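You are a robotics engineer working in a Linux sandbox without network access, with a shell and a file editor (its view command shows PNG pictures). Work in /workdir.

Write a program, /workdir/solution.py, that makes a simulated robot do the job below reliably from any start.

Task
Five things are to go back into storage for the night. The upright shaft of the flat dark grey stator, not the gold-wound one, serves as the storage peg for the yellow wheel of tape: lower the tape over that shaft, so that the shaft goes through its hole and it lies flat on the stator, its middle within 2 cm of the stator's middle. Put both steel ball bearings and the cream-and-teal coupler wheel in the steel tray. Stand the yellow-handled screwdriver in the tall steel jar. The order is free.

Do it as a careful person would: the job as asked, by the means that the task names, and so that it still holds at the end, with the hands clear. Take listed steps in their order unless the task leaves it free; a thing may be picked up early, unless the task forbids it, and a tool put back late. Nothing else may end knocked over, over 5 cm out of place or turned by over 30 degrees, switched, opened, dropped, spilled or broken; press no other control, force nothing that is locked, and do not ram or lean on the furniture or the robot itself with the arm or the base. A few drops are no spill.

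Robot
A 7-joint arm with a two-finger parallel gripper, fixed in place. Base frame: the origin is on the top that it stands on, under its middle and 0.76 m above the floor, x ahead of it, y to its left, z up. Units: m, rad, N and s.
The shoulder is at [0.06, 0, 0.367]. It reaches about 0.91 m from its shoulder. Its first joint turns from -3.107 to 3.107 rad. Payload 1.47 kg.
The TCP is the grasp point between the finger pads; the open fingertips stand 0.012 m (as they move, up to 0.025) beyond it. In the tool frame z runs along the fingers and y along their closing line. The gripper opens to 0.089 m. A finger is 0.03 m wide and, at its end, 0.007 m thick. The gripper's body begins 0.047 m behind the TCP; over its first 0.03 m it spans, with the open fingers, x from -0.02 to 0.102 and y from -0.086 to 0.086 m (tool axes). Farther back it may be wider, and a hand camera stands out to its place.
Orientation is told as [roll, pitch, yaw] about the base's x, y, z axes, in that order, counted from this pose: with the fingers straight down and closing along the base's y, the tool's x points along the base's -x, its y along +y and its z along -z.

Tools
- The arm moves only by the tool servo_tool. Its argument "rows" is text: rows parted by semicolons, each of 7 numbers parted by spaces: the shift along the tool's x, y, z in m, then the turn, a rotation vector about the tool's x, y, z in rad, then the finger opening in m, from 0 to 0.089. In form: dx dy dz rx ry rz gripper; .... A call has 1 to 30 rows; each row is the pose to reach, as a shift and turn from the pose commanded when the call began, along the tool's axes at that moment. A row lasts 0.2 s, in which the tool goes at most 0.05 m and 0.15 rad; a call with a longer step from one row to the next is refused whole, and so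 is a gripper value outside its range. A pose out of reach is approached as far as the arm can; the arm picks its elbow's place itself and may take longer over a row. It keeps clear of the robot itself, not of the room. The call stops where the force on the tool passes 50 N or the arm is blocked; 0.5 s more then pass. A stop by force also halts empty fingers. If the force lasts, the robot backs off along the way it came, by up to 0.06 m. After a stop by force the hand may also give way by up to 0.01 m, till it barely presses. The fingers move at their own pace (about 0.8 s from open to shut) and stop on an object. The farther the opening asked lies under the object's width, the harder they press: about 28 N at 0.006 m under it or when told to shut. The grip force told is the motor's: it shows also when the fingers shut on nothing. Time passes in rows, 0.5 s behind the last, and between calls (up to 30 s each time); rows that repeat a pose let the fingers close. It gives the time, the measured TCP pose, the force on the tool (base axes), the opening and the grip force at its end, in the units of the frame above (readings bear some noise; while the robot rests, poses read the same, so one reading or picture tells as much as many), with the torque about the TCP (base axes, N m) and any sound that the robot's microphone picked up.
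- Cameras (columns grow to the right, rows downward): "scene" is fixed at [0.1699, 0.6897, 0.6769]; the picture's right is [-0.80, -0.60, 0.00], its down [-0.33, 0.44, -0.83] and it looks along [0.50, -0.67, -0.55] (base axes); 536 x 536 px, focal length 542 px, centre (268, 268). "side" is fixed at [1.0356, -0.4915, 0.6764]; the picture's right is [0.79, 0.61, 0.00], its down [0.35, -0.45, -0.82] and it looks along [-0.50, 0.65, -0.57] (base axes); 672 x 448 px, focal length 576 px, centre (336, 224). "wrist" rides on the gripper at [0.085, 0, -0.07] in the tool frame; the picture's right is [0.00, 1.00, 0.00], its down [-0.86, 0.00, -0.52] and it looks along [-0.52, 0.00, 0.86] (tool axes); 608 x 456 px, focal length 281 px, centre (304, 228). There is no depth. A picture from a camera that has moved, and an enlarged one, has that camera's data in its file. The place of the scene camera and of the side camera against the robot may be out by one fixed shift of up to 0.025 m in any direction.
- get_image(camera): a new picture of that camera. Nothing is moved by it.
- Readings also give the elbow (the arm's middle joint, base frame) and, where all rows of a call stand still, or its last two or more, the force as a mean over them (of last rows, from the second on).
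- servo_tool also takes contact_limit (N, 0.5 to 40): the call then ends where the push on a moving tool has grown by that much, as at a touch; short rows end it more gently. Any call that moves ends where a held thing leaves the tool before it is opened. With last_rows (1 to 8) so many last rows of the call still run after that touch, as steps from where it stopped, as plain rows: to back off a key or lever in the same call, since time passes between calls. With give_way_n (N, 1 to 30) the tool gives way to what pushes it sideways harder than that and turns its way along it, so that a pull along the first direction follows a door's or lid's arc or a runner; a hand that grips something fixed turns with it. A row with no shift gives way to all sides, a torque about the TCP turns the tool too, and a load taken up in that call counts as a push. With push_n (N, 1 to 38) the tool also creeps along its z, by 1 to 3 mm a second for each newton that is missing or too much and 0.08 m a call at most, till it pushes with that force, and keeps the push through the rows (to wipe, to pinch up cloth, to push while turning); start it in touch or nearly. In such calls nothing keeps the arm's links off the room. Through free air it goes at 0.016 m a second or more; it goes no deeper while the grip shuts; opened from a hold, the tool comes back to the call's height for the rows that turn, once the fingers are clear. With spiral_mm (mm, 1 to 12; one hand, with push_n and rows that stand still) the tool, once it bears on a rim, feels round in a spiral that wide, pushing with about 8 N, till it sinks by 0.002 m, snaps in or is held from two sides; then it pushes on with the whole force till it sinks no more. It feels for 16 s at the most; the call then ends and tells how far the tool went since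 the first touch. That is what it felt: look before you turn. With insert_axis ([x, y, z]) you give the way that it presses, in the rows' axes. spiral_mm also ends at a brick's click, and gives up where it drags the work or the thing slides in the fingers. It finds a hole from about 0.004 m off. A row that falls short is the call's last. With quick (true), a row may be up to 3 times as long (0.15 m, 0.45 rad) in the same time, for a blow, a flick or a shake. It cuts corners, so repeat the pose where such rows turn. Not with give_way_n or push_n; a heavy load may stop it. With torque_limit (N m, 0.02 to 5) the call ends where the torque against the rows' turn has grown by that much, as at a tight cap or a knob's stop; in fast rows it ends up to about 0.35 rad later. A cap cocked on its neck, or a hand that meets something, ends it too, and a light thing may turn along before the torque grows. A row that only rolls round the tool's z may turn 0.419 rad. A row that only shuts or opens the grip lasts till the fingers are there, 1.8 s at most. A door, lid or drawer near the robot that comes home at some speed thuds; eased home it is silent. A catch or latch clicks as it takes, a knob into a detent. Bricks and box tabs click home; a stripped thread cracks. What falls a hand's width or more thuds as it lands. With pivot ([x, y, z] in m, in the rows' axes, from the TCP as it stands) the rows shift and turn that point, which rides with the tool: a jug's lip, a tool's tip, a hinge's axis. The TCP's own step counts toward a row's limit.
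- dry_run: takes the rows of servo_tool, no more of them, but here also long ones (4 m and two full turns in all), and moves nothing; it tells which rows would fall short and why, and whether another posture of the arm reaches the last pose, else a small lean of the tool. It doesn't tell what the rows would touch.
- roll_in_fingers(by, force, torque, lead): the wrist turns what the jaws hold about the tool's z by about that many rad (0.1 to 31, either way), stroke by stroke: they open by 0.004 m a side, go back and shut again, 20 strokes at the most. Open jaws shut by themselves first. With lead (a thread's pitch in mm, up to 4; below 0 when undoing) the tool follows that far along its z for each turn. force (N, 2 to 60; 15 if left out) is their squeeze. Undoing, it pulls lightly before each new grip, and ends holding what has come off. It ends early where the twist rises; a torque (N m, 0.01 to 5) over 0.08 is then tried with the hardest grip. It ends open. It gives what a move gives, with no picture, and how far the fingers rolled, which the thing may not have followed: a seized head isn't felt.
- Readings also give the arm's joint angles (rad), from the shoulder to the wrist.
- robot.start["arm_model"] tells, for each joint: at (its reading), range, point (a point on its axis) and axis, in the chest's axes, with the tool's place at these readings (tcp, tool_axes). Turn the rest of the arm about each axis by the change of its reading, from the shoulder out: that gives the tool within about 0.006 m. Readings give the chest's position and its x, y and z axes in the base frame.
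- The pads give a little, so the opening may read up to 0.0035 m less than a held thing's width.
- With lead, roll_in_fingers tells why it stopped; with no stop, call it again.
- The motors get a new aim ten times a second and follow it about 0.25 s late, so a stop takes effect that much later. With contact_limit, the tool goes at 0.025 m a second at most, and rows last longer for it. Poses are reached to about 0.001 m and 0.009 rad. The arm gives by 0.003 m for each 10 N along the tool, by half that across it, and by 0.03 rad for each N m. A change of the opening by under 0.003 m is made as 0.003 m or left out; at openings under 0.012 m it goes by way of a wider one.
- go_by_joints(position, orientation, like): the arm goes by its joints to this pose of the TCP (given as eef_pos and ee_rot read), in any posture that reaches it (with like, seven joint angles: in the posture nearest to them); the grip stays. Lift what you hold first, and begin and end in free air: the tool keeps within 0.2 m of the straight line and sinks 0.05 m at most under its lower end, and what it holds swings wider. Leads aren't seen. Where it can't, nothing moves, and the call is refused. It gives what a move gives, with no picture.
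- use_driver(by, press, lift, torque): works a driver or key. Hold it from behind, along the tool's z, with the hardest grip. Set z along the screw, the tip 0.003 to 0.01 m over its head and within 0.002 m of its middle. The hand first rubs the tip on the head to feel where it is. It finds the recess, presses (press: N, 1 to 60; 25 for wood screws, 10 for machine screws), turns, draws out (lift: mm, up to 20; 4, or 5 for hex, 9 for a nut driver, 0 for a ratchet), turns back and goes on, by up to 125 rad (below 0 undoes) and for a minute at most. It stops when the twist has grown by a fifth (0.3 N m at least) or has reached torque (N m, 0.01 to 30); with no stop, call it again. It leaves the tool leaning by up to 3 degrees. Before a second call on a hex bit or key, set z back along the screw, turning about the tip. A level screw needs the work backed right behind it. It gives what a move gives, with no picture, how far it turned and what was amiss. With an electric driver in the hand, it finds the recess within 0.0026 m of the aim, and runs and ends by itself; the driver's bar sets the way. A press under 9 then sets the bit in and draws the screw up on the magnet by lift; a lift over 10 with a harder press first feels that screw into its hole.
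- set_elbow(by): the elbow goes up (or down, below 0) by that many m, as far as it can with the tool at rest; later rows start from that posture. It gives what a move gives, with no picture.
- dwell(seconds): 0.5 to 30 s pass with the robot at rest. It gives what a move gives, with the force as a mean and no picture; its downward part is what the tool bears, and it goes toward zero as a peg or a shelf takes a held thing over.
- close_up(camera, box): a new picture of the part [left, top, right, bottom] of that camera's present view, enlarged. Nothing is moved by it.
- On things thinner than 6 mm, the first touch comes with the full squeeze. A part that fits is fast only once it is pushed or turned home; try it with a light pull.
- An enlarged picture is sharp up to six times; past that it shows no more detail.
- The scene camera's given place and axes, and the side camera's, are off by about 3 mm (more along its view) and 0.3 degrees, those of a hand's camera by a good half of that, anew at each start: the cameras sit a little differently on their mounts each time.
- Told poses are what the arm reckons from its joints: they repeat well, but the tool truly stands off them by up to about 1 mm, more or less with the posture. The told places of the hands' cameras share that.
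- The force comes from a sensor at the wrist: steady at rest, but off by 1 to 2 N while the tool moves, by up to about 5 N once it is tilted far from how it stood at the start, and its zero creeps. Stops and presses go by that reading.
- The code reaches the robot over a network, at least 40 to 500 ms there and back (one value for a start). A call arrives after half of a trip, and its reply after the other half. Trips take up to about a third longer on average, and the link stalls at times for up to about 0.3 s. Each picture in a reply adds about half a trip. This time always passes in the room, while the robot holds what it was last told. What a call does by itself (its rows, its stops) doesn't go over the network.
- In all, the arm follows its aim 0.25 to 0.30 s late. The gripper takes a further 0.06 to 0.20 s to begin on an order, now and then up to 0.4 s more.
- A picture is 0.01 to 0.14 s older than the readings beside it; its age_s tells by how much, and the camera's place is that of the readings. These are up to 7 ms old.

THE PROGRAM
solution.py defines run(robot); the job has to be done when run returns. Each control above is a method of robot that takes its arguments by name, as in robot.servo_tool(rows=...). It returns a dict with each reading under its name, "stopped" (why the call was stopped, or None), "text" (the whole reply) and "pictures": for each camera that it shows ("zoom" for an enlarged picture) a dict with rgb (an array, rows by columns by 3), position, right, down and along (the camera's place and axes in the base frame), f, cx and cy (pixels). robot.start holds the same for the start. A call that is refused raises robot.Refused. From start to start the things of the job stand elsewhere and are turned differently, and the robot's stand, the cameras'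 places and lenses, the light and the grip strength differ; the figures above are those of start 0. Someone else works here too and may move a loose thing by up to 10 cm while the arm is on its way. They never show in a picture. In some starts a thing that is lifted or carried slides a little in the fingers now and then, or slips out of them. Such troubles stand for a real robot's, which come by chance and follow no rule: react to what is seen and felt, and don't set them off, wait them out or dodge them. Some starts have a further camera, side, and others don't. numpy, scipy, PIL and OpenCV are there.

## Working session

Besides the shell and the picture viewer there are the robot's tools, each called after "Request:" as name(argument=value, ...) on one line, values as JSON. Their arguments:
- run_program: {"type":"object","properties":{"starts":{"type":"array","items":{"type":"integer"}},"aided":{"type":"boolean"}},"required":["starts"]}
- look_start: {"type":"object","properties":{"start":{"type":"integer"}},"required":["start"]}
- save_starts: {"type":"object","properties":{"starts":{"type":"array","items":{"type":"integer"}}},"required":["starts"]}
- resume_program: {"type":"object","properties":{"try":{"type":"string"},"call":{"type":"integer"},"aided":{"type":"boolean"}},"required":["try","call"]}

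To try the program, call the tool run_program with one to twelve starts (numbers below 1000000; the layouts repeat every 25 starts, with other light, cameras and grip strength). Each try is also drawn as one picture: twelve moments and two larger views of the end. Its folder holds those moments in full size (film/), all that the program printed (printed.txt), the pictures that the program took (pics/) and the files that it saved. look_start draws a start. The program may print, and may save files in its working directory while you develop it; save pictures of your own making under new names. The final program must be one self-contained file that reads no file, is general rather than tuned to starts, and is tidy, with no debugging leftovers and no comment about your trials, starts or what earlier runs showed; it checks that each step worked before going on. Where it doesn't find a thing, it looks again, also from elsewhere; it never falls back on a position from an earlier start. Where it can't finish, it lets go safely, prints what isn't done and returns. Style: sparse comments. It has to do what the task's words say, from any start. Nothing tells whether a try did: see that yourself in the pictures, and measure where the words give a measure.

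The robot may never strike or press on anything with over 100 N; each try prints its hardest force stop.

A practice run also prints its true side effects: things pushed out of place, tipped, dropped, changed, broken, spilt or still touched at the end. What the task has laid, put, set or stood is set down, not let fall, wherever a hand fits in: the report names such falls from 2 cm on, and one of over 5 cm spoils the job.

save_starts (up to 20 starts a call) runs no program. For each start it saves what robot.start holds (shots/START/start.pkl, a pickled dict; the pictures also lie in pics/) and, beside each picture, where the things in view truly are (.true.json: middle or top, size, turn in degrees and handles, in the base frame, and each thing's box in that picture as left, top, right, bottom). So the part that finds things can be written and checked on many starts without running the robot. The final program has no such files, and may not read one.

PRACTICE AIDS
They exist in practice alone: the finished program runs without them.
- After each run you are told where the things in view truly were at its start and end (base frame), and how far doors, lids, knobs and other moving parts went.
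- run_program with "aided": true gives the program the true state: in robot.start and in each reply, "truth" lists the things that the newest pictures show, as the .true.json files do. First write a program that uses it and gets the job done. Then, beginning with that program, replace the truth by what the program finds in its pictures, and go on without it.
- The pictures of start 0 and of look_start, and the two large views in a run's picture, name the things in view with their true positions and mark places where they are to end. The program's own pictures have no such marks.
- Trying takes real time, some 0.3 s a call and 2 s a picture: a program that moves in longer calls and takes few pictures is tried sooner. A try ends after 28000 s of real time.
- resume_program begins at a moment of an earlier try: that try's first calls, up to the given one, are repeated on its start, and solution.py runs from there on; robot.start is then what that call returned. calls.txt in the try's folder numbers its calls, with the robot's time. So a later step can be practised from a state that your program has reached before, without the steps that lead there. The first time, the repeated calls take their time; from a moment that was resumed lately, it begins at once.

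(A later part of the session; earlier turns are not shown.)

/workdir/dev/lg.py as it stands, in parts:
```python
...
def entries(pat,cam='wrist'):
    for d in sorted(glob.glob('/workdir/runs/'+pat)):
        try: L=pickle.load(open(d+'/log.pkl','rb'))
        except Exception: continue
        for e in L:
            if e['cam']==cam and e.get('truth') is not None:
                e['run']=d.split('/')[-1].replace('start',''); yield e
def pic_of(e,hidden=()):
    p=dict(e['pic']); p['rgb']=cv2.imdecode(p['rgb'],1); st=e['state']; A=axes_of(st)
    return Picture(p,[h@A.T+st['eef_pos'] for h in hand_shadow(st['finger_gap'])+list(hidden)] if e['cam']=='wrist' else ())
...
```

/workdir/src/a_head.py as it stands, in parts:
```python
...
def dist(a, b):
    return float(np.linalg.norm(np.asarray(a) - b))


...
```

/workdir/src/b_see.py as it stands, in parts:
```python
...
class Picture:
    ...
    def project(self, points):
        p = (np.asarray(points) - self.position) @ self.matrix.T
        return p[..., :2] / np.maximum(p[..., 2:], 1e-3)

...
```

Request:
run_program(starts=[40,41,42,43,44,45,46,47,48,49,50,51], aided=true)

```text
start 40: the program ran to its end; ended at 208 s after 103 calls; force stops 0; side effects: none; picture: runs/016_start40/film.png
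truly, at the start (base frame, m): insulating tape roll middle [0.718, 0.069, 0.009], turned 76.0 degrees; half-stripped stator middle [0.594, 0.182, 0.013], turned 180.0 degrees; ball bearing middle [0.733, 0.18, 0.005], turned 78.0 degrees; steel parts tray middle [0.82, -0.06, 0.018], turned 90.0 degrees; ball bearing middle [0.624, -0.017, 0.005], turned 113.0 degrees; mixer coupler middle [0.611, -0.108, 0.013], turned 109.0 degrees; yellow screwdriver middle [0.433, -0.014, 0.008], turned 70.0 degrees; steel mixer jar middle [0.886, 0.096, 0.061], turned -98.0 degrees; blue pipe stand middle [0.785, 0.288, 0.048], turned 0.0 degrees; sound bar power key middle [0.323, 0.291, 0.05], slid to -0.0 (shut 0.0, open 0.002); test lead middle [0.41, 0.238, 0.028]; test lead middle [0.419, 0.248, 0.03]; charging cable middle [0.244, 0.206, 0.029]; charging cable plug middle [0.187, 0.219, 0.055], turned -17.0 degrees; sound bar middle [0.304, 0.272, 0.025], turned 8.0 degrees; slot paper offcut middle [0.341, 0.218, 0.0], its own corners [[0.33, 0.198, 0.0], [0.362, 0.226, 0.0], [0.351, 0.238, 0.0], [0.32, 0.21, 0.0]], 100% lying open
truly, at the end (base frame, m): insulating tape roll middle [0.592, 0.18, 0.034], turned 87.0 degrees; half-stripped stator middle [0.594, 0.182, 0.013], turned 180.0 degrees; ball bearing middle [0.81, -0.071, 0.009], turned 30.0 degrees; steel parts tray middle [0.82, -0.06, 0.018], turned 90.0 degrees; ball bearing middle [0.754, -0.035, 0.009], turned 111.0 degrees; mixer coupler middle [0.863, -0.048, 0.017], turned 109.0 degrees; yellow screwdriver middle [0.879, 0.056, 0.112], turned 83.0 degrees; steel mixer jar middle [0.886, 0.096, 0.061], turned -98.0 degrees; blue pipe stand middle [0.785, 0.288, 0.048], turned 0.0 degrees; stator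 shaft middle [0.594, 0.182, 0.046], slid to -0.0 (shut 0.0, open 0.01); test probe middle [0.466, 0.118, 0.003], turned 90.0 degrees; test probe middle [0.473, 0.138, 0.003], turned 90.0 degrees; test lead middle [0.41, 0.238, 0.028]; test lead middle [0.419, 0.248, 0.03]; slot paper offcut middle [0.341, 0.218, 0.0], its own corners [[0.33, 0.198, 0.0], [0.362, 0.226, 0.0], [0.351, 0.238, 0.0], [0.32, 0.21, 0.0]], 100% lying open; sound bar power key middle [0.323, 0.291, 0.05], slid to -0.0 (shut 0.0, open 0.002)
truly, parts that move: sound bar power key slides from 0 (shut) to 2 (open) mm: -0 at the start, -0 to -0 on the way, -0 at the end; stator shaft slides from 0 (shut) to 10 (open) mm: 0 at the start, 0 to 0 on the way, -0 at the end; blue motor shaft turns from 0 (shut) to 360 (open) degrees: -0 at the start, -0 to -0 on the way, -0 at the end

start 41: the program ran to its end; ended at 231 s after 124 calls; force stops 0; side effects: none; picture: runs/016_start41/film.png
truly, at the start (base frame, m): insulating tape roll middle [0.742, 0.149, 0.009], turned -60.0 degrees; half-stripped stator middle [0.49, 0.284, 0.013], turned 8.0 degrees; ball bearing middle [0.608, 0.162, 0.005], turned -62.0 degrees; steel parts tray middle [0.719, -0.021, 0.018], turned 84.0 degrees; ball bearing middle [0.273, 0.199, 0.005], turned 57.0 degrees; mixer coupler middle [0.528, -0.025, 0.013], turned 100.0 degrees; yellow screwdriver middle [0.333, 0.036, 0.008], turned 70.0 degrees; steel mixer jar middle [0.854, 0.193, 0.061], turned -2.0 degrees; blue pipe stand middle [0.685, 0.338, 0.048], turned 0.0 degrees; 130 mm rewound stator middle [0.284, 0.58, 0.338], turned 0.0 degrees; 110 mm eight-pole stator middle [0.148, 0.563, 0.289], turned 0.0 degrees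; 130 mm burnt stator middle [0.284, 0.58, 0.312], turned 46.0 degrees; 130 mm old stator middle [0.283, 0.581, 0.287], turned 10.0 degrees; 110 mm old stator middle [0.148, 0.562, 0.262], turned 29.0 degrees; 130 mm old stator middle [0.283, 0.58, 0.262], turned -133.0 degrees; 110 mm old stator middle [0.148, 0.564, 0.237], turned -113.0 degrees
truly, at the end (base frame, m): insulating tape roll middle [0.491, 0.285, 0.034], turned -57.0 degrees; half-stripped stator middle [0.49, 0.284, 0.013], turned 8.0 degrees; ball bearing middle [0.665, -0.013, 0.009], turned -62.0 degrees; steel parts tray middle [0.719, -0.021, 0.018], turned 84.0 degrees; ball bearing middle [0.729, -0.032, 0.009], turned 57.0 degrees; mixer coupler middle [0.773, -0.016, 0.017], turned 94.0 degrees; yellow screwdriver middle [0.852, 0.153, 0.114], turned 94.0 degrees; steel mixer jar middle [0.854, 0.193, 0.061], turned -2.0 degrees; blue pipe stand middle [0.685, 0.338, 0.048], turned 0.0 degrees; stator shaft middle [0.49, 0.284, 0.046], slid to 0.0 (shut 0.0, open 0.01); test probe middle [0.366, 0.168, 0.003], turned 90.0 degrees; test probe middle [0.373, 0.188, 0.003], turned 90.0 degrees; 128 mm rewound stator middle [0.685, 0.344, 0.131], turned 0.0 degrees; rotor shell middle [0.685, 0.344, 0.12], turned 0.0 degrees; test lead middle [0.319, 0.298, 0.03]; test lead middle [0.31, 0.288, 0.028]
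truly, parts that move: stator shaft slides from 0 (shut) to 10 (open) mm: 0 at the start, 0 to 0 on the way, 0 at the end; blue motor shaft turns from 0 (shut) to 360 (open) degrees: -0 at the start, -0 to -0 on the way, -0 at the end; brown motor shaft turns from 0 (shut) to 360 (open) degrees: -0 at the start, -0 to -0 on the way, -0 at the end; sound bar power key slides from 0 (shut) to 2 (open) mm: -0 at the start, -0 to -0 on the way, -0 at the end
TROUBLE coupler it is not in the fingers True

start 42: the program ran to its end; ended at 459 s after 203 calls; force stops 0; side effects: none; picture: runs/016_start42/film.png
truly, at the start (base frame, m): insulating tape roll middle [0.593, -0.075, 0.009], turned -16.0 degrees; half-stripped stator middle [0.54, 0.234, 0.013], turned 8.0 degrees; ball bearing middle [0.509, 0.097, 0.005], turned 121.0 degrees; steel parts tray middle [0.77, -0.06, 0.018], turned 90.0 degrees; ball bearing middle [0.668, 0.116, 0.005], turned 76.0 degrees; mixer coupler middle [0.603, 0.0, 0.013], turned -82.0 degrees; yellow screwdriver middle [0.383, -0.014, 0.008], turned 70.0 degrees; steel mixer jar middle [0.878, 0.108, 0.061], turned 35.0 degrees; blue pipe stand middle [0.735, 0.288, 0.048], turned 0.0 degrees
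truly, at the end (base frame, m): insulating tape roll middle [0.54, 0.236, 0.034], turned -15.0 degrees; half-stripped stator middle [0.54, 0.234, 0.013], turned 8.0 degrees; ball bearing middle [0.66, 0.014, 0.04], turned 118.0 degrees; steel parts tray middle [0.77, -0.06, 0.018], turned 90.0 degrees; ball bearing middle [0.718, -0.067, 0.009], turned 76.0 degrees; mixer coupler middle [0.782, -0.035, 0.017], turned -64.0 degrees; yellow screwdriver middle [0.861, 0.071, 0.113], turned 140.0 degrees; steel mixer jar middle [0.878, 0.108, 0.061], turned 35.0 degrees; blue pipe stand middle [0.735, 0.288, 0.048], turned 0.0 degrees; stator shaft middle [0.54, 0.234, 0.046], slid to 0.0 (shut 0.0, open 0.01); test probe middle [0.416, 0.118, 0.003], turned 90.0 degrees; test probe middle [0.423, 0.138, 0.003], turned 90.0 degrees; test lead middle [0.36, 0.238, 0.028]; test lead middle [0.369, 0.248, 0.03]; 128 mm rewound stator middle [0.735, 0.294, 0.131], turned 0.0 degrees; test bulb middle [0.46, 0.414, 0.1], turned 12.0 degrees
truly, parts that move: stator shaft slides from 0 (shut) to 10 (open) mm: 0 at the start, 0 to 0 on the way, 0 at the end; blue motor shaft turns from 0 (shut) to 360 (open) degrees: -0 at the start, -0 to -0 on the way, -0 at the end
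Not done: a ball bearing was not seen at its place at the tray.
TROUBLE bearing stopped in row 10: the held thing left the tool; the commanded pose is now the measured one True
TROUBLE bearing it is not where it was True
TROUBLE bearing it is not where it was True
TROUBLE bearing it is not where it was True
TROUBLE driver stopped in row 6: the held thing left the tool; the commanded pose is now the measured one True
TROUBLE driver stopped in row 6: the held thing left the tool; the commanded pose is now the measured one True
TROUBLE bearing it is not where it was True
TROUBLE bearing it is not where it was True

start 43: the program ran to its end; ended at 275 s after 132 calls; force stops 0; side effects: none; picture: runs/016_start43/film.png
truly, at the start (base frame, m): insulating tape roll middle [0.514, 0.093, 0.009], turned 90.0 degrees; half-stripped stator middle [0.49, 0.284, 0.013], turned 8.0 degrees; ball bearing middle [0.482, 0.169, 0.005], turned -169.0 degrees; steel parts tray middle [0.732, -0.025, 0.018], turned 98.0 degrees; ball bearing middle [0.441, -0.086, 0.005], turned 5.0 degrees; mixer coupler middle [0.562, -0.074, 0.013], turned 121.0 degrees; yellow screwdriver middle [0.333, 0.036, 0.008], turned 70.0 degrees; steel mixer jar middle [0.853, 0.151, 0.061], turned 90.0 degrees; blue pipe stand middle [0.762, 0.353, 0.049], turned 167.0 degrees
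truly, at the end (base frame, m): insulating tape roll middle [0.492, 0.284, 0.034], turned 93.0 degrees; half-stripped stator middle [0.49, 0.284, 0.013], turned 8.0 degrees; ball bearing middle [0.735, -0.036, 0.009], turned -165.0 degrees; steel parts tray middle [0.732, -0.025, 0.018], turned 98.0 degrees; ball bearing middle [0.675, -0.007, 0.009], turned 0.0 degrees; mixer coupler middle [0.788, -0.009, 0.017], turned 129.0 degrees; yellow screwdriver middle [0.848, 0.111, 0.113], turned 87.0 degrees; steel mixer jar middle [0.853, 0.151, 0.061], turned 90.0 degrees; blue pipe stand middle [0.762, 0.353, 0.049], turned 167.0 degrees; 128 mm rewound stator middle [0.76, 0.348, 0.132], turned 167.0 degrees; rotor shell middle [0.76, 0.348, 0.122], turned 167.0 degrees; blue motor shaft middle [0.549, 0.415, 0.077], turned to -0.0 degrees (shut 0.0, open 360.0); stator shaft middle [0.49, 0.284, 0.046], slid to 0.0 (shut 0.0, open 0.01); 124 mm rewound stator middle [0.415, 0.576, 0.263], turned 0.0 degrees; brown motor shaft middle [0.666, 0.535, 0.08], turned to -0.0 degrees (shut 0.0, open 360.0); split pin packet middle [0.4, 0.574, 0.278], turned 20.0 degrees
truly, parts that move: stator shaft slides from 0 (shut) to 10 (open) mm: 0 at the start, 0 to 0 on the way, 0 at the end; blue motor shaft turns from 0 (shut) to 360 (open) degrees: -0 at the start, -0 to -0 on the way, -0 at the end; brown motor shaft turns from 0 (shut) to 360 (open) degrees: -0 at the start, -0 to -0 on the way, -0 at the end
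TROUBLE bearing it is not in the fingers True

start 44: the program ran to its end; ended at 253 s after 130 calls; force stops 0; side effects: none; picture: runs/016_start44/film.png
truly, at the start (base frame, m): insulating tape roll middle [0.629, 0.11, 0.009], turned 91.0 degrees; half-stripped stator middle [0.49, 0.284, 0.013], turned 8.0 degrees; ball bearing middle [0.557, 0.104, 0.005], turned -48.0 degrees; steel parts tray middle [0.731, -0.021, 0.018], turned 88.0 degrees; ball bearing middle [0.278, 0.188, 0.005], turned -55.0 degrees; mixer coupler middle [0.542, -0.003, 0.013], turned -66.0 degrees; yellow screwdriver middle [0.333, 0.036, 0.008], turned 70.0 degrees; steel mixer jar middle [0.818, 0.146, 0.061], turned -175.0 degrees; blue pipe stand middle [0.685, 0.338, 0.048], turned 0.0 degrees; split pin packet middle [0.4, 0.574, 0.278], turned 20.0 degrees; 124 mm rewound stator middle [0.415, 0.576, 0.263], turned 0.0 degrees; test bulb middle [0.41, 0.464, 0.1], turned 12.0 degrees; 124 mm burnt stator middle [0.414, 0.576, 0.237], turned -17.0 degrees; 124 mm old stator middle [0.413, 0.573, 0.212], turned -167.0 degrees; 124 mm old stator middle [0.413, 0.572, 0.187], turned 17.0 degrees; 130 mm rewound stator middle [0.284, 0.58, 0.338], turned 0.0 degrees
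truly, at the end (base frame, m): insulating tape roll middle [0.492, 0.284, 0.034], turned 138.0 degrees; half-stripped stator middle [0.49, 0.284, 0.013], turned 8.0 degrees; ball bearing middle [0.675, -0.04, 0.009], turned -46.0 degrees; steel parts tray middle [0.731, -0.021, 0.018], turned 88.0 degrees; ball bearing middle [0.716, 0.007, 0.009], turned -49.0 degrees; mixer coupler middle [0.764, -0.04, 0.017], turned -19.0 degrees; yellow screwdriver middle [0.816, 0.106, 0.113], turned 94.0 degrees; steel mixer jar middle [0.818, 0.146, 0.061], turned -175.0 degrees; blue pipe stand middle [0.685, 0.338, 0.048], turned 0.0 degrees; 128 mm rewound stator middle [0.685, 0.344, 0.131], turned 0.0 degrees; rotor shell middle [0.685, 0.344, 0.12], turned 0.0 degrees; blue motor shaft middle [0.549, 0.415, 0.077], turned to -0.0 degrees (shut 0.0, open 360.0); stator shaft middle [0.49, 0.284, 0.046], slid to 0.0 (shut 0.0, open 0.01); 124 mm rewound stator middle [0.415, 0.576, 0.263], turned 0.0 degrees; brown motor shaft middle [0.666, 0.535, 0.08], turned to -0.0 degrees (shut 0.0, open 360.0); split pin packet middle [0.4, 0.574, 0.278], turned 20.0 degrees
truly, parts that move: stator shaft slides from 0 (shut) to 10 (open) mm: 0 at the start, 0 to 0 on the way, 0 at the end; blue motor shaft turns from 0 (shut) to 360 (open) degrees: -0 at the start, -0 to -0 on the way, -0 at the end; brown motor shaft turns from 0 (shut) to 360 (open) degrees: -0 at the start, -0 to -0 on the way, -0 at the end; sound bar power key slides from 0 (shut) to 2 (open) mm: -0 at the start, -0 to -0 on the way, -0 at the end
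TROUBLE tape it is not in the fingers True

start 45: the program ran to its end; ended at 243 s after 131 calls; force stops 0; side effects: ball bearing was let fall 4 cm into its place; picture: runs/016_start45/film.png
truly, at the start (base frame, m): insulating tape roll middle [0.649, 0.177, 0.009], turned 37.0 degrees; half-stripped stator middle [0.49, 0.284, 0.013], turned 8.0 degrees; ball bearing middle [0.453, 0.16, 0.005], turned 61.0 degrees; steel parts tray middle [0.72, -0.01, 0.018], turned 90.0 degrees; ball bearing middle [0.517, 0.076, 0.005], turned -158.0 degrees; mixer coupler middle [0.533, -0.08, 0.013], turned -57.0 degrees; yellow screwdriver middle [0.333, 0.036, 0.008], turned 70.0 degrees; steel mixer jar middle [0.854, 0.173, 0.061], turned -152.0 degrees; blue pipe stand middle [0.685, 0.338, 0.048], turned 0.0 degrees
truly, at the end (base frame, m): insulating tape roll middle [0.492, 0.287, 0.034], turned 53.0 degrees; half-stripped stator middle [0.49, 0.284, 0.013], turned 8.0 degrees; ball bearing middle [0.691, 0.018, 0.009], turned 56.0 degrees; steel parts tray middle [0.72, -0.01, 0.018], turned 90.0 degrees; ball bearing middle [0.636, -0.01, 0.009], turned -167.0 degrees; mixer coupler middle [0.751, -0.018, 0.017], turned -58.0 degrees; yellow screwdriver middle [0.854, 0.133, 0.113], turned 57.0 degrees; steel mixer jar middle [0.854, 0.173, 0.061], turned -152.0 degrees; blue pipe stand middle [0.685, 0.338, 0.048], turned 0.0 degrees; 128 mm rewound stator middle [0.685, 0.344, 0.131], turned 0.0 degrees; rotor shell middle [0.685, 0.344, 0.12], turned 0.0 degrees; blue motor shaft middle [0.549, 0.415, 0.077], turned to -0.0 degrees (shut 0.0, open 360.0); 124 mm rewound stator middle [0.415, 0.576, 0.263], turned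 0.0 degrees; split pin packet middle [0.4, 0.574, 0.278], turned 20.0 degrees; 124 mm burnt stator middle [0.414, 0.576, 0.237], turned -17.0 degrees; brown motor shaft middle [0.666, 0.535, 0.08], turned to -0.0 degrees (shut 0.0, open 360.0)
truly, parts that move: stator shaft slides from 0 (shut) to 10 (open) mm: 0 at the start, 0 to 0 on the way, 0 at the end; blue motor shaft turns from 0 (shut) to 360 (open) degrees: -0 at the start, -0 to -0 on the way, -0 at the end; brown motor shaft turns from 0 (shut) to 360 (open) degrees: -0 at the start, -0 to -0 on the way, -0 at the end
TROUBLE bearing stopped in row 2: the held thing left the tool; the commanded pose is now the measured one True
TROUBLE bearing stopped in row 9: the held thing left the tool; the commanded pose is now the measured one True

start 46: the program ran to its end; ended at 266 s after 118 calls; force stops 0; side effects: none; picture: runs/016_start46/film.png
truly, at the start (base frame, m): insulating tape roll middle [0.612, 0.11, 0.009], turned 153.0 degrees; half-stripped stator middle [0.59, 0.284, 0.013], turned 8.0 degrees; ball bearing middle [0.6, -0.007, 0.005], turned 168.0 degrees; steel parts tray middle [0.82, -0.01, 0.018], turned 90.0 degrees; ball bearing middle [0.772, 0.173, 0.005], turned 79.0 degrees; mixer coupler middle [0.65, -0.089, 0.013], turned 171.0 degrees; yellow screwdriver middle [0.433, 0.036, 0.008], turned 70.0 degrees; steel mixer jar middle [0.915, 0.142, 0.061], turned 91.0 degrees; blue pipe stand middle [0.822, 0.355, 0.048], turned 89.0 degrees; 130 mm rewound stator middle [0.384, 0.58, 0.338], turned 0.0 degrees; 130 mm burnt stator middle [0.384, 0.58, 0.312], turned 46.0 degrees; 130 mm old stator middle [0.383, 0.581, 0.287], turned 10.0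 degrees; 130 mm old stator middle [0.383, 0.58, 0.262], turned -133.0 degrees; 110 mm eight-pole stator middle [0.248, 0.563, 0.289], turned 0.0 degrees; split pin packet middle [0.5, 0.574, 0.278], turned 20.0 degrees; 110 mm old stator middle [0.248, 0.562, 0.262], turned 29.0 degrees
truly, at the end (base frame, m): insulating tape roll middle [0.591, 0.283, 0.034], turned 153.0 degrees; half-stripped stator middle [0.59, 0.284, 0.013], turned 8.0 degrees; ball bearing middle [0.755, -0.011, 0.009], turned 167.0 degrees; steel parts tray middle [0.82, -0.01, 0.018], turned 90.0 degrees; ball bearing middle [0.821, 0.016, 0.009], turned 78.0 degrees; mixer coupler middle [0.856, -0.031, 0.017], turned 155.0 degrees; yellow screwdriver middle [0.91, 0.102, 0.113], turned 78.0 degrees; steel mixer jar middle [0.915, 0.142, 0.061], turned 91.0 degrees; blue pipe stand middle [0.822, 0.355, 0.048], turned 89.0 degrees; 128 mm rewound stator middle [0.816, 0.355, 0.131], turned 89.0 degrees; rotor shell middle [0.816, 0.355, 0.12], turned 89.0 degrees; blue motor shaft middle [0.649, 0.415, 0.077], turned to -0.0 degrees (shut 0.0, open 360.0); stator shaft middle [0.59, 0.284, 0.046], slid to 0.0 (shut 0.0, open 0.01); 124 mm rewound stator middle [0.515, 0.576, 0.263], turned 0.0 degrees; split pin packet middle [0.5, 0.574, 0.278], turned 20.0 degrees; test bulb middle [0.51, 0.464, 0.1], turned 12.0 degrees
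truly, parts that move: stator shaft slides from 0 (shut) to 10 (open) mm: 0 at the start, 0 to 0 on the way, 0 at the end; sound bar power key slides from 0 (shut) to 2 (open) mm: -0 at the start, -0 to -0 on the way, -0 at the end; blue motor shaft turns from 0 (shut) to 360 (open) degrees: -0 at the start, -0 to -0 on the way, -0 at the end

start 47: the program ran to its end; ended at 235 s after 116 calls; force stops 0; side effects: none; picture: runs/016_start47/film.png
truly, at the start (base frame, m): insulating tape roll middle [0.619, 0.205, 0.009], turned -91.0 degrees; half-stripped stator middle [0.49, 0.284, 0.013], turned 8.0 degrees; ball bearing middle [0.549, 0.002, 0.005], turned -102.0 degrees; steel parts tray middle [0.72, -0.01, 0.018], turned 90.0 degrees; ball bearing middle [0.43, 0.11, 0.005], turned 0.0 degrees; mixer coupler middle [0.655, 0.115, 0.013], turned 101.0 degrees; yellow screwdriver middle [0.333, 0.036, 0.008], turned 70.0 degrees; steel mixer jar middle [0.849, 0.156, 0.061], turned -104.0 degrees; blue pipe stand middle [0.685, 0.338, 0.048], turned 0.0 degrees; stator shaft middle [0.49, 0.284, 0.046], slid to 0.0 (shut 0.0, open 0.01); test bulb middle [0.41, 0.464, 0.1], turned 12.0 degrees; split pin packet middle [0.4, 0.574, 0.278], turned 20.0 degrees; 124 mm rewound stator middle [0.415, 0.576, 0.263], turned 0.0 degrees; 124 mm burnt stator middle [0.414, 0.576, 0.237], turned -17.0 degrees; blue motor shaft middle [0.549, 0.415, 0.077], turned to -0.0 degrees (shut 0.0, open 360.0); 128 mm rewound stator middle [0.685, 0.344, 0.131], turned 0.0 degrees
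truly, at the end (base frame, m): insulating tape roll middle [0.49, 0.285, 0.034], turned -90.0 degrees; half-stripped stator middle [0.49, 0.284, 0.013], turned 8.0 degrees; ball bearing middle [0.732, 0.005, 0.009], turned -102.0 degrees; steel parts tray middle [0.72, -0.01, 0.018], turned 90.0 degrees; ball bearing middle [0.666, -0.006, 0.009], turned 0.0 degrees; mixer coupler middle [0.766, -0.027, 0.017], turned 124.0 degrees; yellow screwdriver middle [0.844, 0.116, 0.114], turned 86.0 degrees; steel mixer jar middle [0.849, 0.156, 0.061], turned -104.0 degrees; blue pipe stand middle [0.685, 0.338, 0.048], turned 0.0 degrees; 128 mm rewound stator middle [0.685, 0.344, 0.131], turned 0.0 degrees; rotor shell middle [0.685, 0.344, 0.12], turned 0.0 degrees; blue motor shaft middle [0.549, 0.415, 0.077], turned to -0.0 degrees (shut 0.0, open 360.0); 124 mm rewound stator middle [0.415, 0.576, 0.263], turned 0.0 degrees; stator shaft middle [0.49, 0.284, 0.046], slid to 0.0 (shut 0.0, open 0.01); brown motor shaft middle [0.666, 0.535, 0.08], turned to -0.0 degrees (shut 0.0, open 360.0); 124 mm burnt stator middle [0.414, 0.576, 0.237], turned -17.0 degrees
truly, parts that move: stator shaft slides from 0 (shut) to 10 (open) mm: 0 at the start, 0 to 0 on the way, 0 at the end; blue motor shaft turns from 0 (shut) to 360 (open) degrees: -0 at the start, -0 to -0 on the way, -0 at the end; brown motor shaft turns from 0 (shut) to 360 (open) degrees: -0 at the start, -0 to -0 on the way, -0 at the end

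start 48: the program ran to its end; ended at 231 s after 116 calls; force stops 0; side effects: none; picture: runs/016_start48/film.png
truly, at the start (base frame, m): insulating tape roll middle [0.682, 0.128, 0.009], turned 166.0 degrees; half-stripped stator middle [0.54, 0.284, 0.013], turned 8.0 degrees; ball bearing middle [0.509, 0.141, 0.005], turned -175.0 degrees; steel parts tray middle [0.77, -0.01, 0.018], turned 90.0 degrees; ball bearing middle [0.282, 0.136, 0.005], turned -156.0 degrees; mixer coupler middle [0.595, 0.018, 0.013], turned 101.0 degrees; yellow screwdriver middle [0.383, 0.036, 0.008], turned 70.0 degrees; steel mixer jar middle [0.869, 0.15, 0.061], turned 169.0 degrees; blue pipe stand middle [0.735, 0.338, 0.048], turned 0.0 degrees
truly, at the end (base frame, m): insulating tape roll middle [0.541, 0.283, 0.034], turned 163.0 degrees; half-stripped stator middle [0.54, 0.284, 0.013], turned 8.0 degrees; ball bearing middle [0.716, 0.005, 0.009], turned -176.0 degrees; steel parts tray middle [0.77, -0.01, 0.018], turned 90.0 degrees; ball bearing middle [0.76, -0.047, 0.009], turned -106.0 degrees; mixer coupler middle [0.813, 0.005, 0.017], turned 96.0 degrees; yellow screwdriver middle [0.869, 0.109, 0.113], turned 118.0 degrees; steel mixer jar middle [0.869, 0.15, 0.061], turned 169.0 degrees; blue pipe stand middle [0.735, 0.338, 0.048], turned 0.0 degrees; 128 mm rewound stator middle [0.735, 0.344, 0.131], turned 0.0 degrees; rotor shell middle [0.735, 0.344, 0.12], turned 0.0 degrees; blue motor shaft middle [0.599, 0.415, 0.077], turned to -0.0 degrees (shut 0.0, open 360.0); stator shaft middle [0.54, 0.284, 0.046], slid to 0.0 (shut 0.0, open 0.01); 124 mm rewound stator middle [0.465, 0.576, 0.263], turned 0.0 degrees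; split pin packet middle [0.45, 0.574, 0.278], turned 20.0 degrees; 124 mm burnt stator middle [0.464, 0.576, 0.237], turned -17.0 degrees
truly, parts that move: stator shaft slides from 0 (shut) to 10 (open) mm: 0 at the start, 0 to 0 on the way, 0 at the end; blue motor shaft turns from 0 (shut) to 360 (open) degrees: -0 at the start, -0 to -0 on the way, -0 at the end; brown motor shaft turns from 0 (shut) to 360 (open) degrees: -0 at the start, -0 to -0 on the way, -0 at the end

start 49: the program ran to its end; ended at 225 s after 110 calls; force stops 0; side effects: none; picture: runs/016_start49/film.png
truly, at the start (base frame, m): insulating tape roll middle [0.736, 0.126, 0.009], turned -46.0 degrees; half-stripped stator middle [0.59, 0.284, 0.013], turned 8.0 degrees; ball bearing middle [0.65, 0.019, 0.005], turned 2.0 degrees; steel parts tray middle [0.82, -0.01, 0.018], turned 90.0 degrees; ball bearing middle [0.662, 0.163, 0.005], turned 49.0 degrees; mixer coupler middle [0.621, -0.05, 0.013], turned 26.0 degrees; yellow screwdriver middle [0.433, 0.036, 0.008], turned 70.0 degrees; steel mixer jar middle [0.84, 0.148, 0.062], turned 0.0 degrees; blue pipe stand middle [0.832, 0.353, 0.049], turned 93.0 degrees; test probe middle [0.466, 0.168, 0.003], turned 90.0 degrees; test probe middle [0.473, 0.188, 0.003], turned 90.0 degrees
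truly, at the end (base frame, m): insulating tape roll middle [0.59, 0.284, 0.034], turned -45.0 degrees; half-stripped stator middle [0.59, 0.284, 0.013], turned 8.0 degrees; ball bearing middle [0.808, 0.014, 0.009], turned -17.0 degrees; steel parts tray middle [0.82, -0.01, 0.018], turned 90.0 degrees; ball bearing middle [0.755, -0.021, 0.009], turned 50.0 degrees; mixer coupler middle [0.844, -0.028, 0.017], turned 20.0 degrees; yellow screwdriver middle [0.84, 0.106, 0.113], turned 51.0 degrees; steel mixer jar middle [0.84, 0.148, 0.062], turned 0.0 degrees; blue pipe stand middle [0.832, 0.353, 0.049], turned 93.0 degrees; 128 mm rewound stator middle [0.825, 0.353, 0.132], turned 93.0 degrees; blue motor shaft middle [0.649, 0.415, 0.077], turned to -0.0 degrees (shut 0.0, open 360.0); rotor shell middle [0.825, 0.353, 0.121], turned 93.0 degrees; 124 mm rewound stator middle [0.515, 0.576, 0.263], turned 0.0 degrees; split pin packet middle [0.5, 0.574, 0.278], turned 20.0 degrees; stator shaft middle [0.59, 0.284, 0.046], slid to 0.0 (shut 0.0, open 0.01); test bulb middle [0.51, 0.464, 0.1], turned 12.0 degrees
truly, parts that move: stator shaft slides from 0 (shut) to 10 (open) mm: 0 at the start, 0 to 0 on the way, 0 at the end; sound bar power key slides from 0 (shut) to 2 (open) mm: -0 at the start, -0 to -0 on the way, -0 at the end; blue motor shaft turns from 0 (shut) to 360 (open) degrees: -0 at the start, -0 to -0 on the way, -0 at the end

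start 50: the program ran to its end; ended at 192 s after 102 calls; force stops 0; side effects: none; picture: runs/016_start50/film.png
truly, at the start (base frame, m): insulating tape roll middle [0.717, 0.129, 0.009], turned -71.0 degrees; half-stripped stator middle [0.54, 0.284, 0.013], turned 8.0 degrees; ball bearing middle [0.569, 0.166, 0.005], turned -114.0 degrees; steel parts tray middle [0.77, -0.01, 0.018], turned 90.0 degrees; ball bearing middle [0.405, 0.128, 0.005], turned -16.0 degrees; mixer coupler middle [0.61, 0.09, 0.013], turned -118.0 degrees; yellow screwdriver middle [0.383, 0.036, 0.008], turned 70.0 degrees; steel mixer jar middle [0.903, 0.18, 0.061], turned 6.0 degrees; blue pipe stand middle [0.735, 0.338, 0.048], turned 0.0 degrees; test probe middle [0.416, 0.168, 0.003], turned 90.0 degrees; test probe middle [0.423, 0.188, 0.003], turned 90.0 degrees
truly, at the end (base frame, m): insulating tape roll middle [0.541, 0.284, 0.034], turned -74.0 degrees; half-stripped stator middle [0.54, 0.284, 0.013], turned 8.0 degrees; ball bearing middle [0.758, 0.017, 0.009], turned -114.0 degrees; steel parts tray middle [0.77, -0.01, 0.018], turned 90.0 degrees; ball bearing middle [0.719, -0.033, 0.009], turned -17.0 degrees; mixer coupler middle [0.815, -0.027, 0.017], turned -114.0 degrees; yellow screwdriver middle [0.901, 0.14, 0.113], turned 92.0 degrees; steel mixer jar middle [0.903, 0.18, 0.061], turned 6.0 degrees; blue pipe stand middle [0.735, 0.338, 0.048], turned 0.0 degrees; test probe middle [0.416, 0.168, 0.003], turned 90.0 degrees; stator shaft middle [0.54, 0.284, 0.046], slid to 0.0 (shut 0.0, open 0.01); test probe middle [0.423, 0.188, 0.003], turned 90.0 degrees; test lead middle [0.36, 0.288, 0.028]; test lead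 middle [0.369, 0.298, 0.03]; 128 mm rewound stator middle [0.735, 0.344, 0.131], turned 0.0 degrees; slot paper offcut middle [0.291, 0.268, 0.0], its own corners [[0.28, 0.248, 0.0], [0.312, 0.276, 0.0], [0.301, 0.288, 0.0], [0.27, 0.26, 0.0]], 100% lying open
truly, parts that move: stator shaft slides from 0 (shut) to 10 (open) mm: 0 at the start, 0 to 0 on the way, 0 at the end; blue motor shaft turns from 0 (shut) to 360 (open) degrees: -0 at the start, -0 to -0 on the way, -0 at the end; brown motor shaft turns from 0 (shut) to 360 (open) degrees: -0 at the start, -0 to -0 on the way, -0 at the end

start 51: the program ran to its end; ended at 233 s after 116 calls; force stops 0; side effects: none; picture: runs/016_start51/film.png
truly, at the start (base frame, m): insulating tape roll middle [0.657, 0.151, 0.009], turned -172.0 degrees; half-stripped stator middle [0.49, 0.284, 0.013], turned 8.0 degrees; ball bearing middle [0.56, 0.085, 0.005], turned -15.0 degrees; steel parts tray middle [0.753, 0.003, 0.018], turned 97.0 degrees; ball bearing middle [0.488, 0.16, 0.005], turned -80.0 degrees; mixer coupler middle [0.541, -0.049, 0.013], turned -163.0 degrees; yellow screwdriver middle [0.333, 0.036, 0.008], turned 70.0 degrees; steel mixer jar middle [0.837, 0.182, 0.061], turned -169.0 degrees; blue pipe stand middle [0.685, 0.338, 0.048], turned 0.0 degrees; 130 mm rewound stator middle [0.284, 0.58, 0.338], turned 0.0 degrees; 130 mm burnt stator middle [0.284, 0.58, 0.312], turned 46.0 degrees; split pin packet middle [0.4, 0.574, 0.278], turned 20.0 degrees; 130 mm old stator middle [0.283, 0.581, 0.287], turned 10.0 degrees; 124 mm rewound stator middle [0.415, 0.576, 0.263], turned 0.0 degrees; 130 mm old stator middle [0.283, 0.58, 0.262], turned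 -133.0 degrees; 124 mm burnt stator middle [0.414, 0.576, 0.237], turned -17.0 degrees
truly, at the end (base frame, m): insulating tape roll middle [0.491, 0.285, 0.034], turned -147.0 degrees; half-stripped stator middle [0.49, 0.284, 0.013], turned 8.0 degrees; ball bearing middle [0.698, 0.023, 0.009], turned -23.0 degrees; steel parts tray middle [0.753, 0.003, 0.018], turned 97.0 degrees; ball bearing middle [0.743, -0.022, 0.009], turned -85.0 degrees; mixer coupler middle [0.798, 0.018, 0.017], turned -156.0 degrees; yellow screwdriver middle [0.832, 0.142, 0.111], turned 120.0 degrees; steel mixer jar middle [0.837, 0.182, 0.061], turned -169.0 degrees; blue pipe stand middle [0.685, 0.338, 0.048], turned 0.0 degrees; 128 mm rewound stator middle [0.685, 0.344, 0.131], turned 0.0 degrees; rotor shell middle [0.685, 0.344, 0.12], turned 0.0 degrees; blue motor shaft middle [0.549, 0.415, 0.077], turned to -0.0 degrees (shut 0.0, open 360.0); 124 mm rewound stator middle [0.415, 0.576, 0.263], turned 0.0 degrees; split pin packet middle [0.4, 0.574, 0.278], turned 20.0 degrees; stator shaft middle [0.49, 0.284, 0.046], slid to -0.0 (shut 0.0, open 0.01); brown motor shaft middle [0.666, 0.535, 0.08], turned to -0.0 degrees (shut 0.0, open 360.0)
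truly, parts that move: stator shaft slides from 0 (shut) to 10 (open) mm: 0 at the start, 0 to 0 on the way, -0 at the end; blue motor shaft turns from 0 (shut) to 360 (open) degrees: -0 at the start, -0 to -0 on the way, -0 at the end; brown motor shaft turns from 0 (shut) to 360 (open) degrees: -0 at the start, -0 to -0 on the way, -0 at the end
```

```bash
cd /workdir/dev; python3 tr.py 016_42 016_45| grep -v HELD; grep -n "get_image" ../runs/015_start28/log.txt | awk '{print $2}' | tr '\n' ' ' | cut -c1-300; echo; python3 - <<'E'
from lg import *
ims=[]
for run,n0,n1,c,half in (('015_start28',17,28,(0.661,0.141,0.016),0.06),('015_start31',84,95,(0.619,-0.007,0.023),0.07),('016_start42',17,32,(0.66,0.014,0.04),0.07)):
    es=[e for e in entries(run) if n0<=e['n']<=n1][:6]; row=[]
    for e in es:
        P=pic_of(e); uv=P.project(np.array(c)); r=half*P.focal/dist(c,P.position)
        im=cv2.imdecode(e['pic']['rgb'],1)[...,::-1]
        M=np.array([[r/125,0,uv[0]-r],[0,r/125,uv[1]-r]])
        o=cv2.warpAffine(im,M,(250,250),flags=cv2.WARP_INVERSE_MAP|cv2.INTER_CUBIC)
        cv2.putText(o,'#%d'%e['n'],(3,14),0,0.5,(0,0,255),1); row.append(o)
    while len(row)<6: row.append(row[0]*0)
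    ims.append(np.hstack(row))
cv2.imwrite('../v/a.png',np.vstack(ims))
E
```

```text
016_start42
  #23 bearing [0.718, -0.067, 0.009] yaw 76.0 tilt 0
  #36 bearing [0.66, 0.014, 0.04] yaw 118.0 tilt 0
  #90 coupler [0.782, -0.035, 0.017] yaw -64.0 tilt 0
  #109 pe roll [0.54, 0.236, 0.034] yaw -15.0 tilt 0
  #125 wdriver [0.384, -0.022, 0.008] yaw 72.0 tilt 92
  #141 wdriver [0.391, -0.021, 0.008] yaw 73.0 tilt 92
  #175 wdriver [0.861, 0.071, 0.113] yaw 140.0 tilt 143
016_start45
  #17 bearing [0.456, 0.158, 0.005] yaw 72.0 tilt 0
  #34 bearing [0.636, -0.01, 0.009] yaw -167.0 tilt 0
  #56 bearing [0.691, 0.018, 0.009] yaw 56.0 tilt 0
  #74 coupler [0.751, -0.018, 0.017] yaw -58.0 tilt 0
  #93 pe roll [0.492, 0.287, 0.034] yaw 53.0 tilt 0
  #123 wdriver [0.854, 0.133, 0.113] yaw 57.0 tilt 143
#3 #5 #7 #9 #11 #15 #18 #23 #25 #27 #29 #31 #33 #35 #37 #39 #41 #45 #49 #52 #57 #59 #61 #63 #65 #67 #69 #71 #73 #75 #77 #81 #84 #89 #91 #93 #95 #97 #99 #101 #103 #105 #107 #111 #115 #118 #124 #126 #128 #130 #132 #134 #136 #138 #140 #142 #144 #148 #150 #152 #156 #158 #160 #162 #164 #166 #168 #170 #17
```

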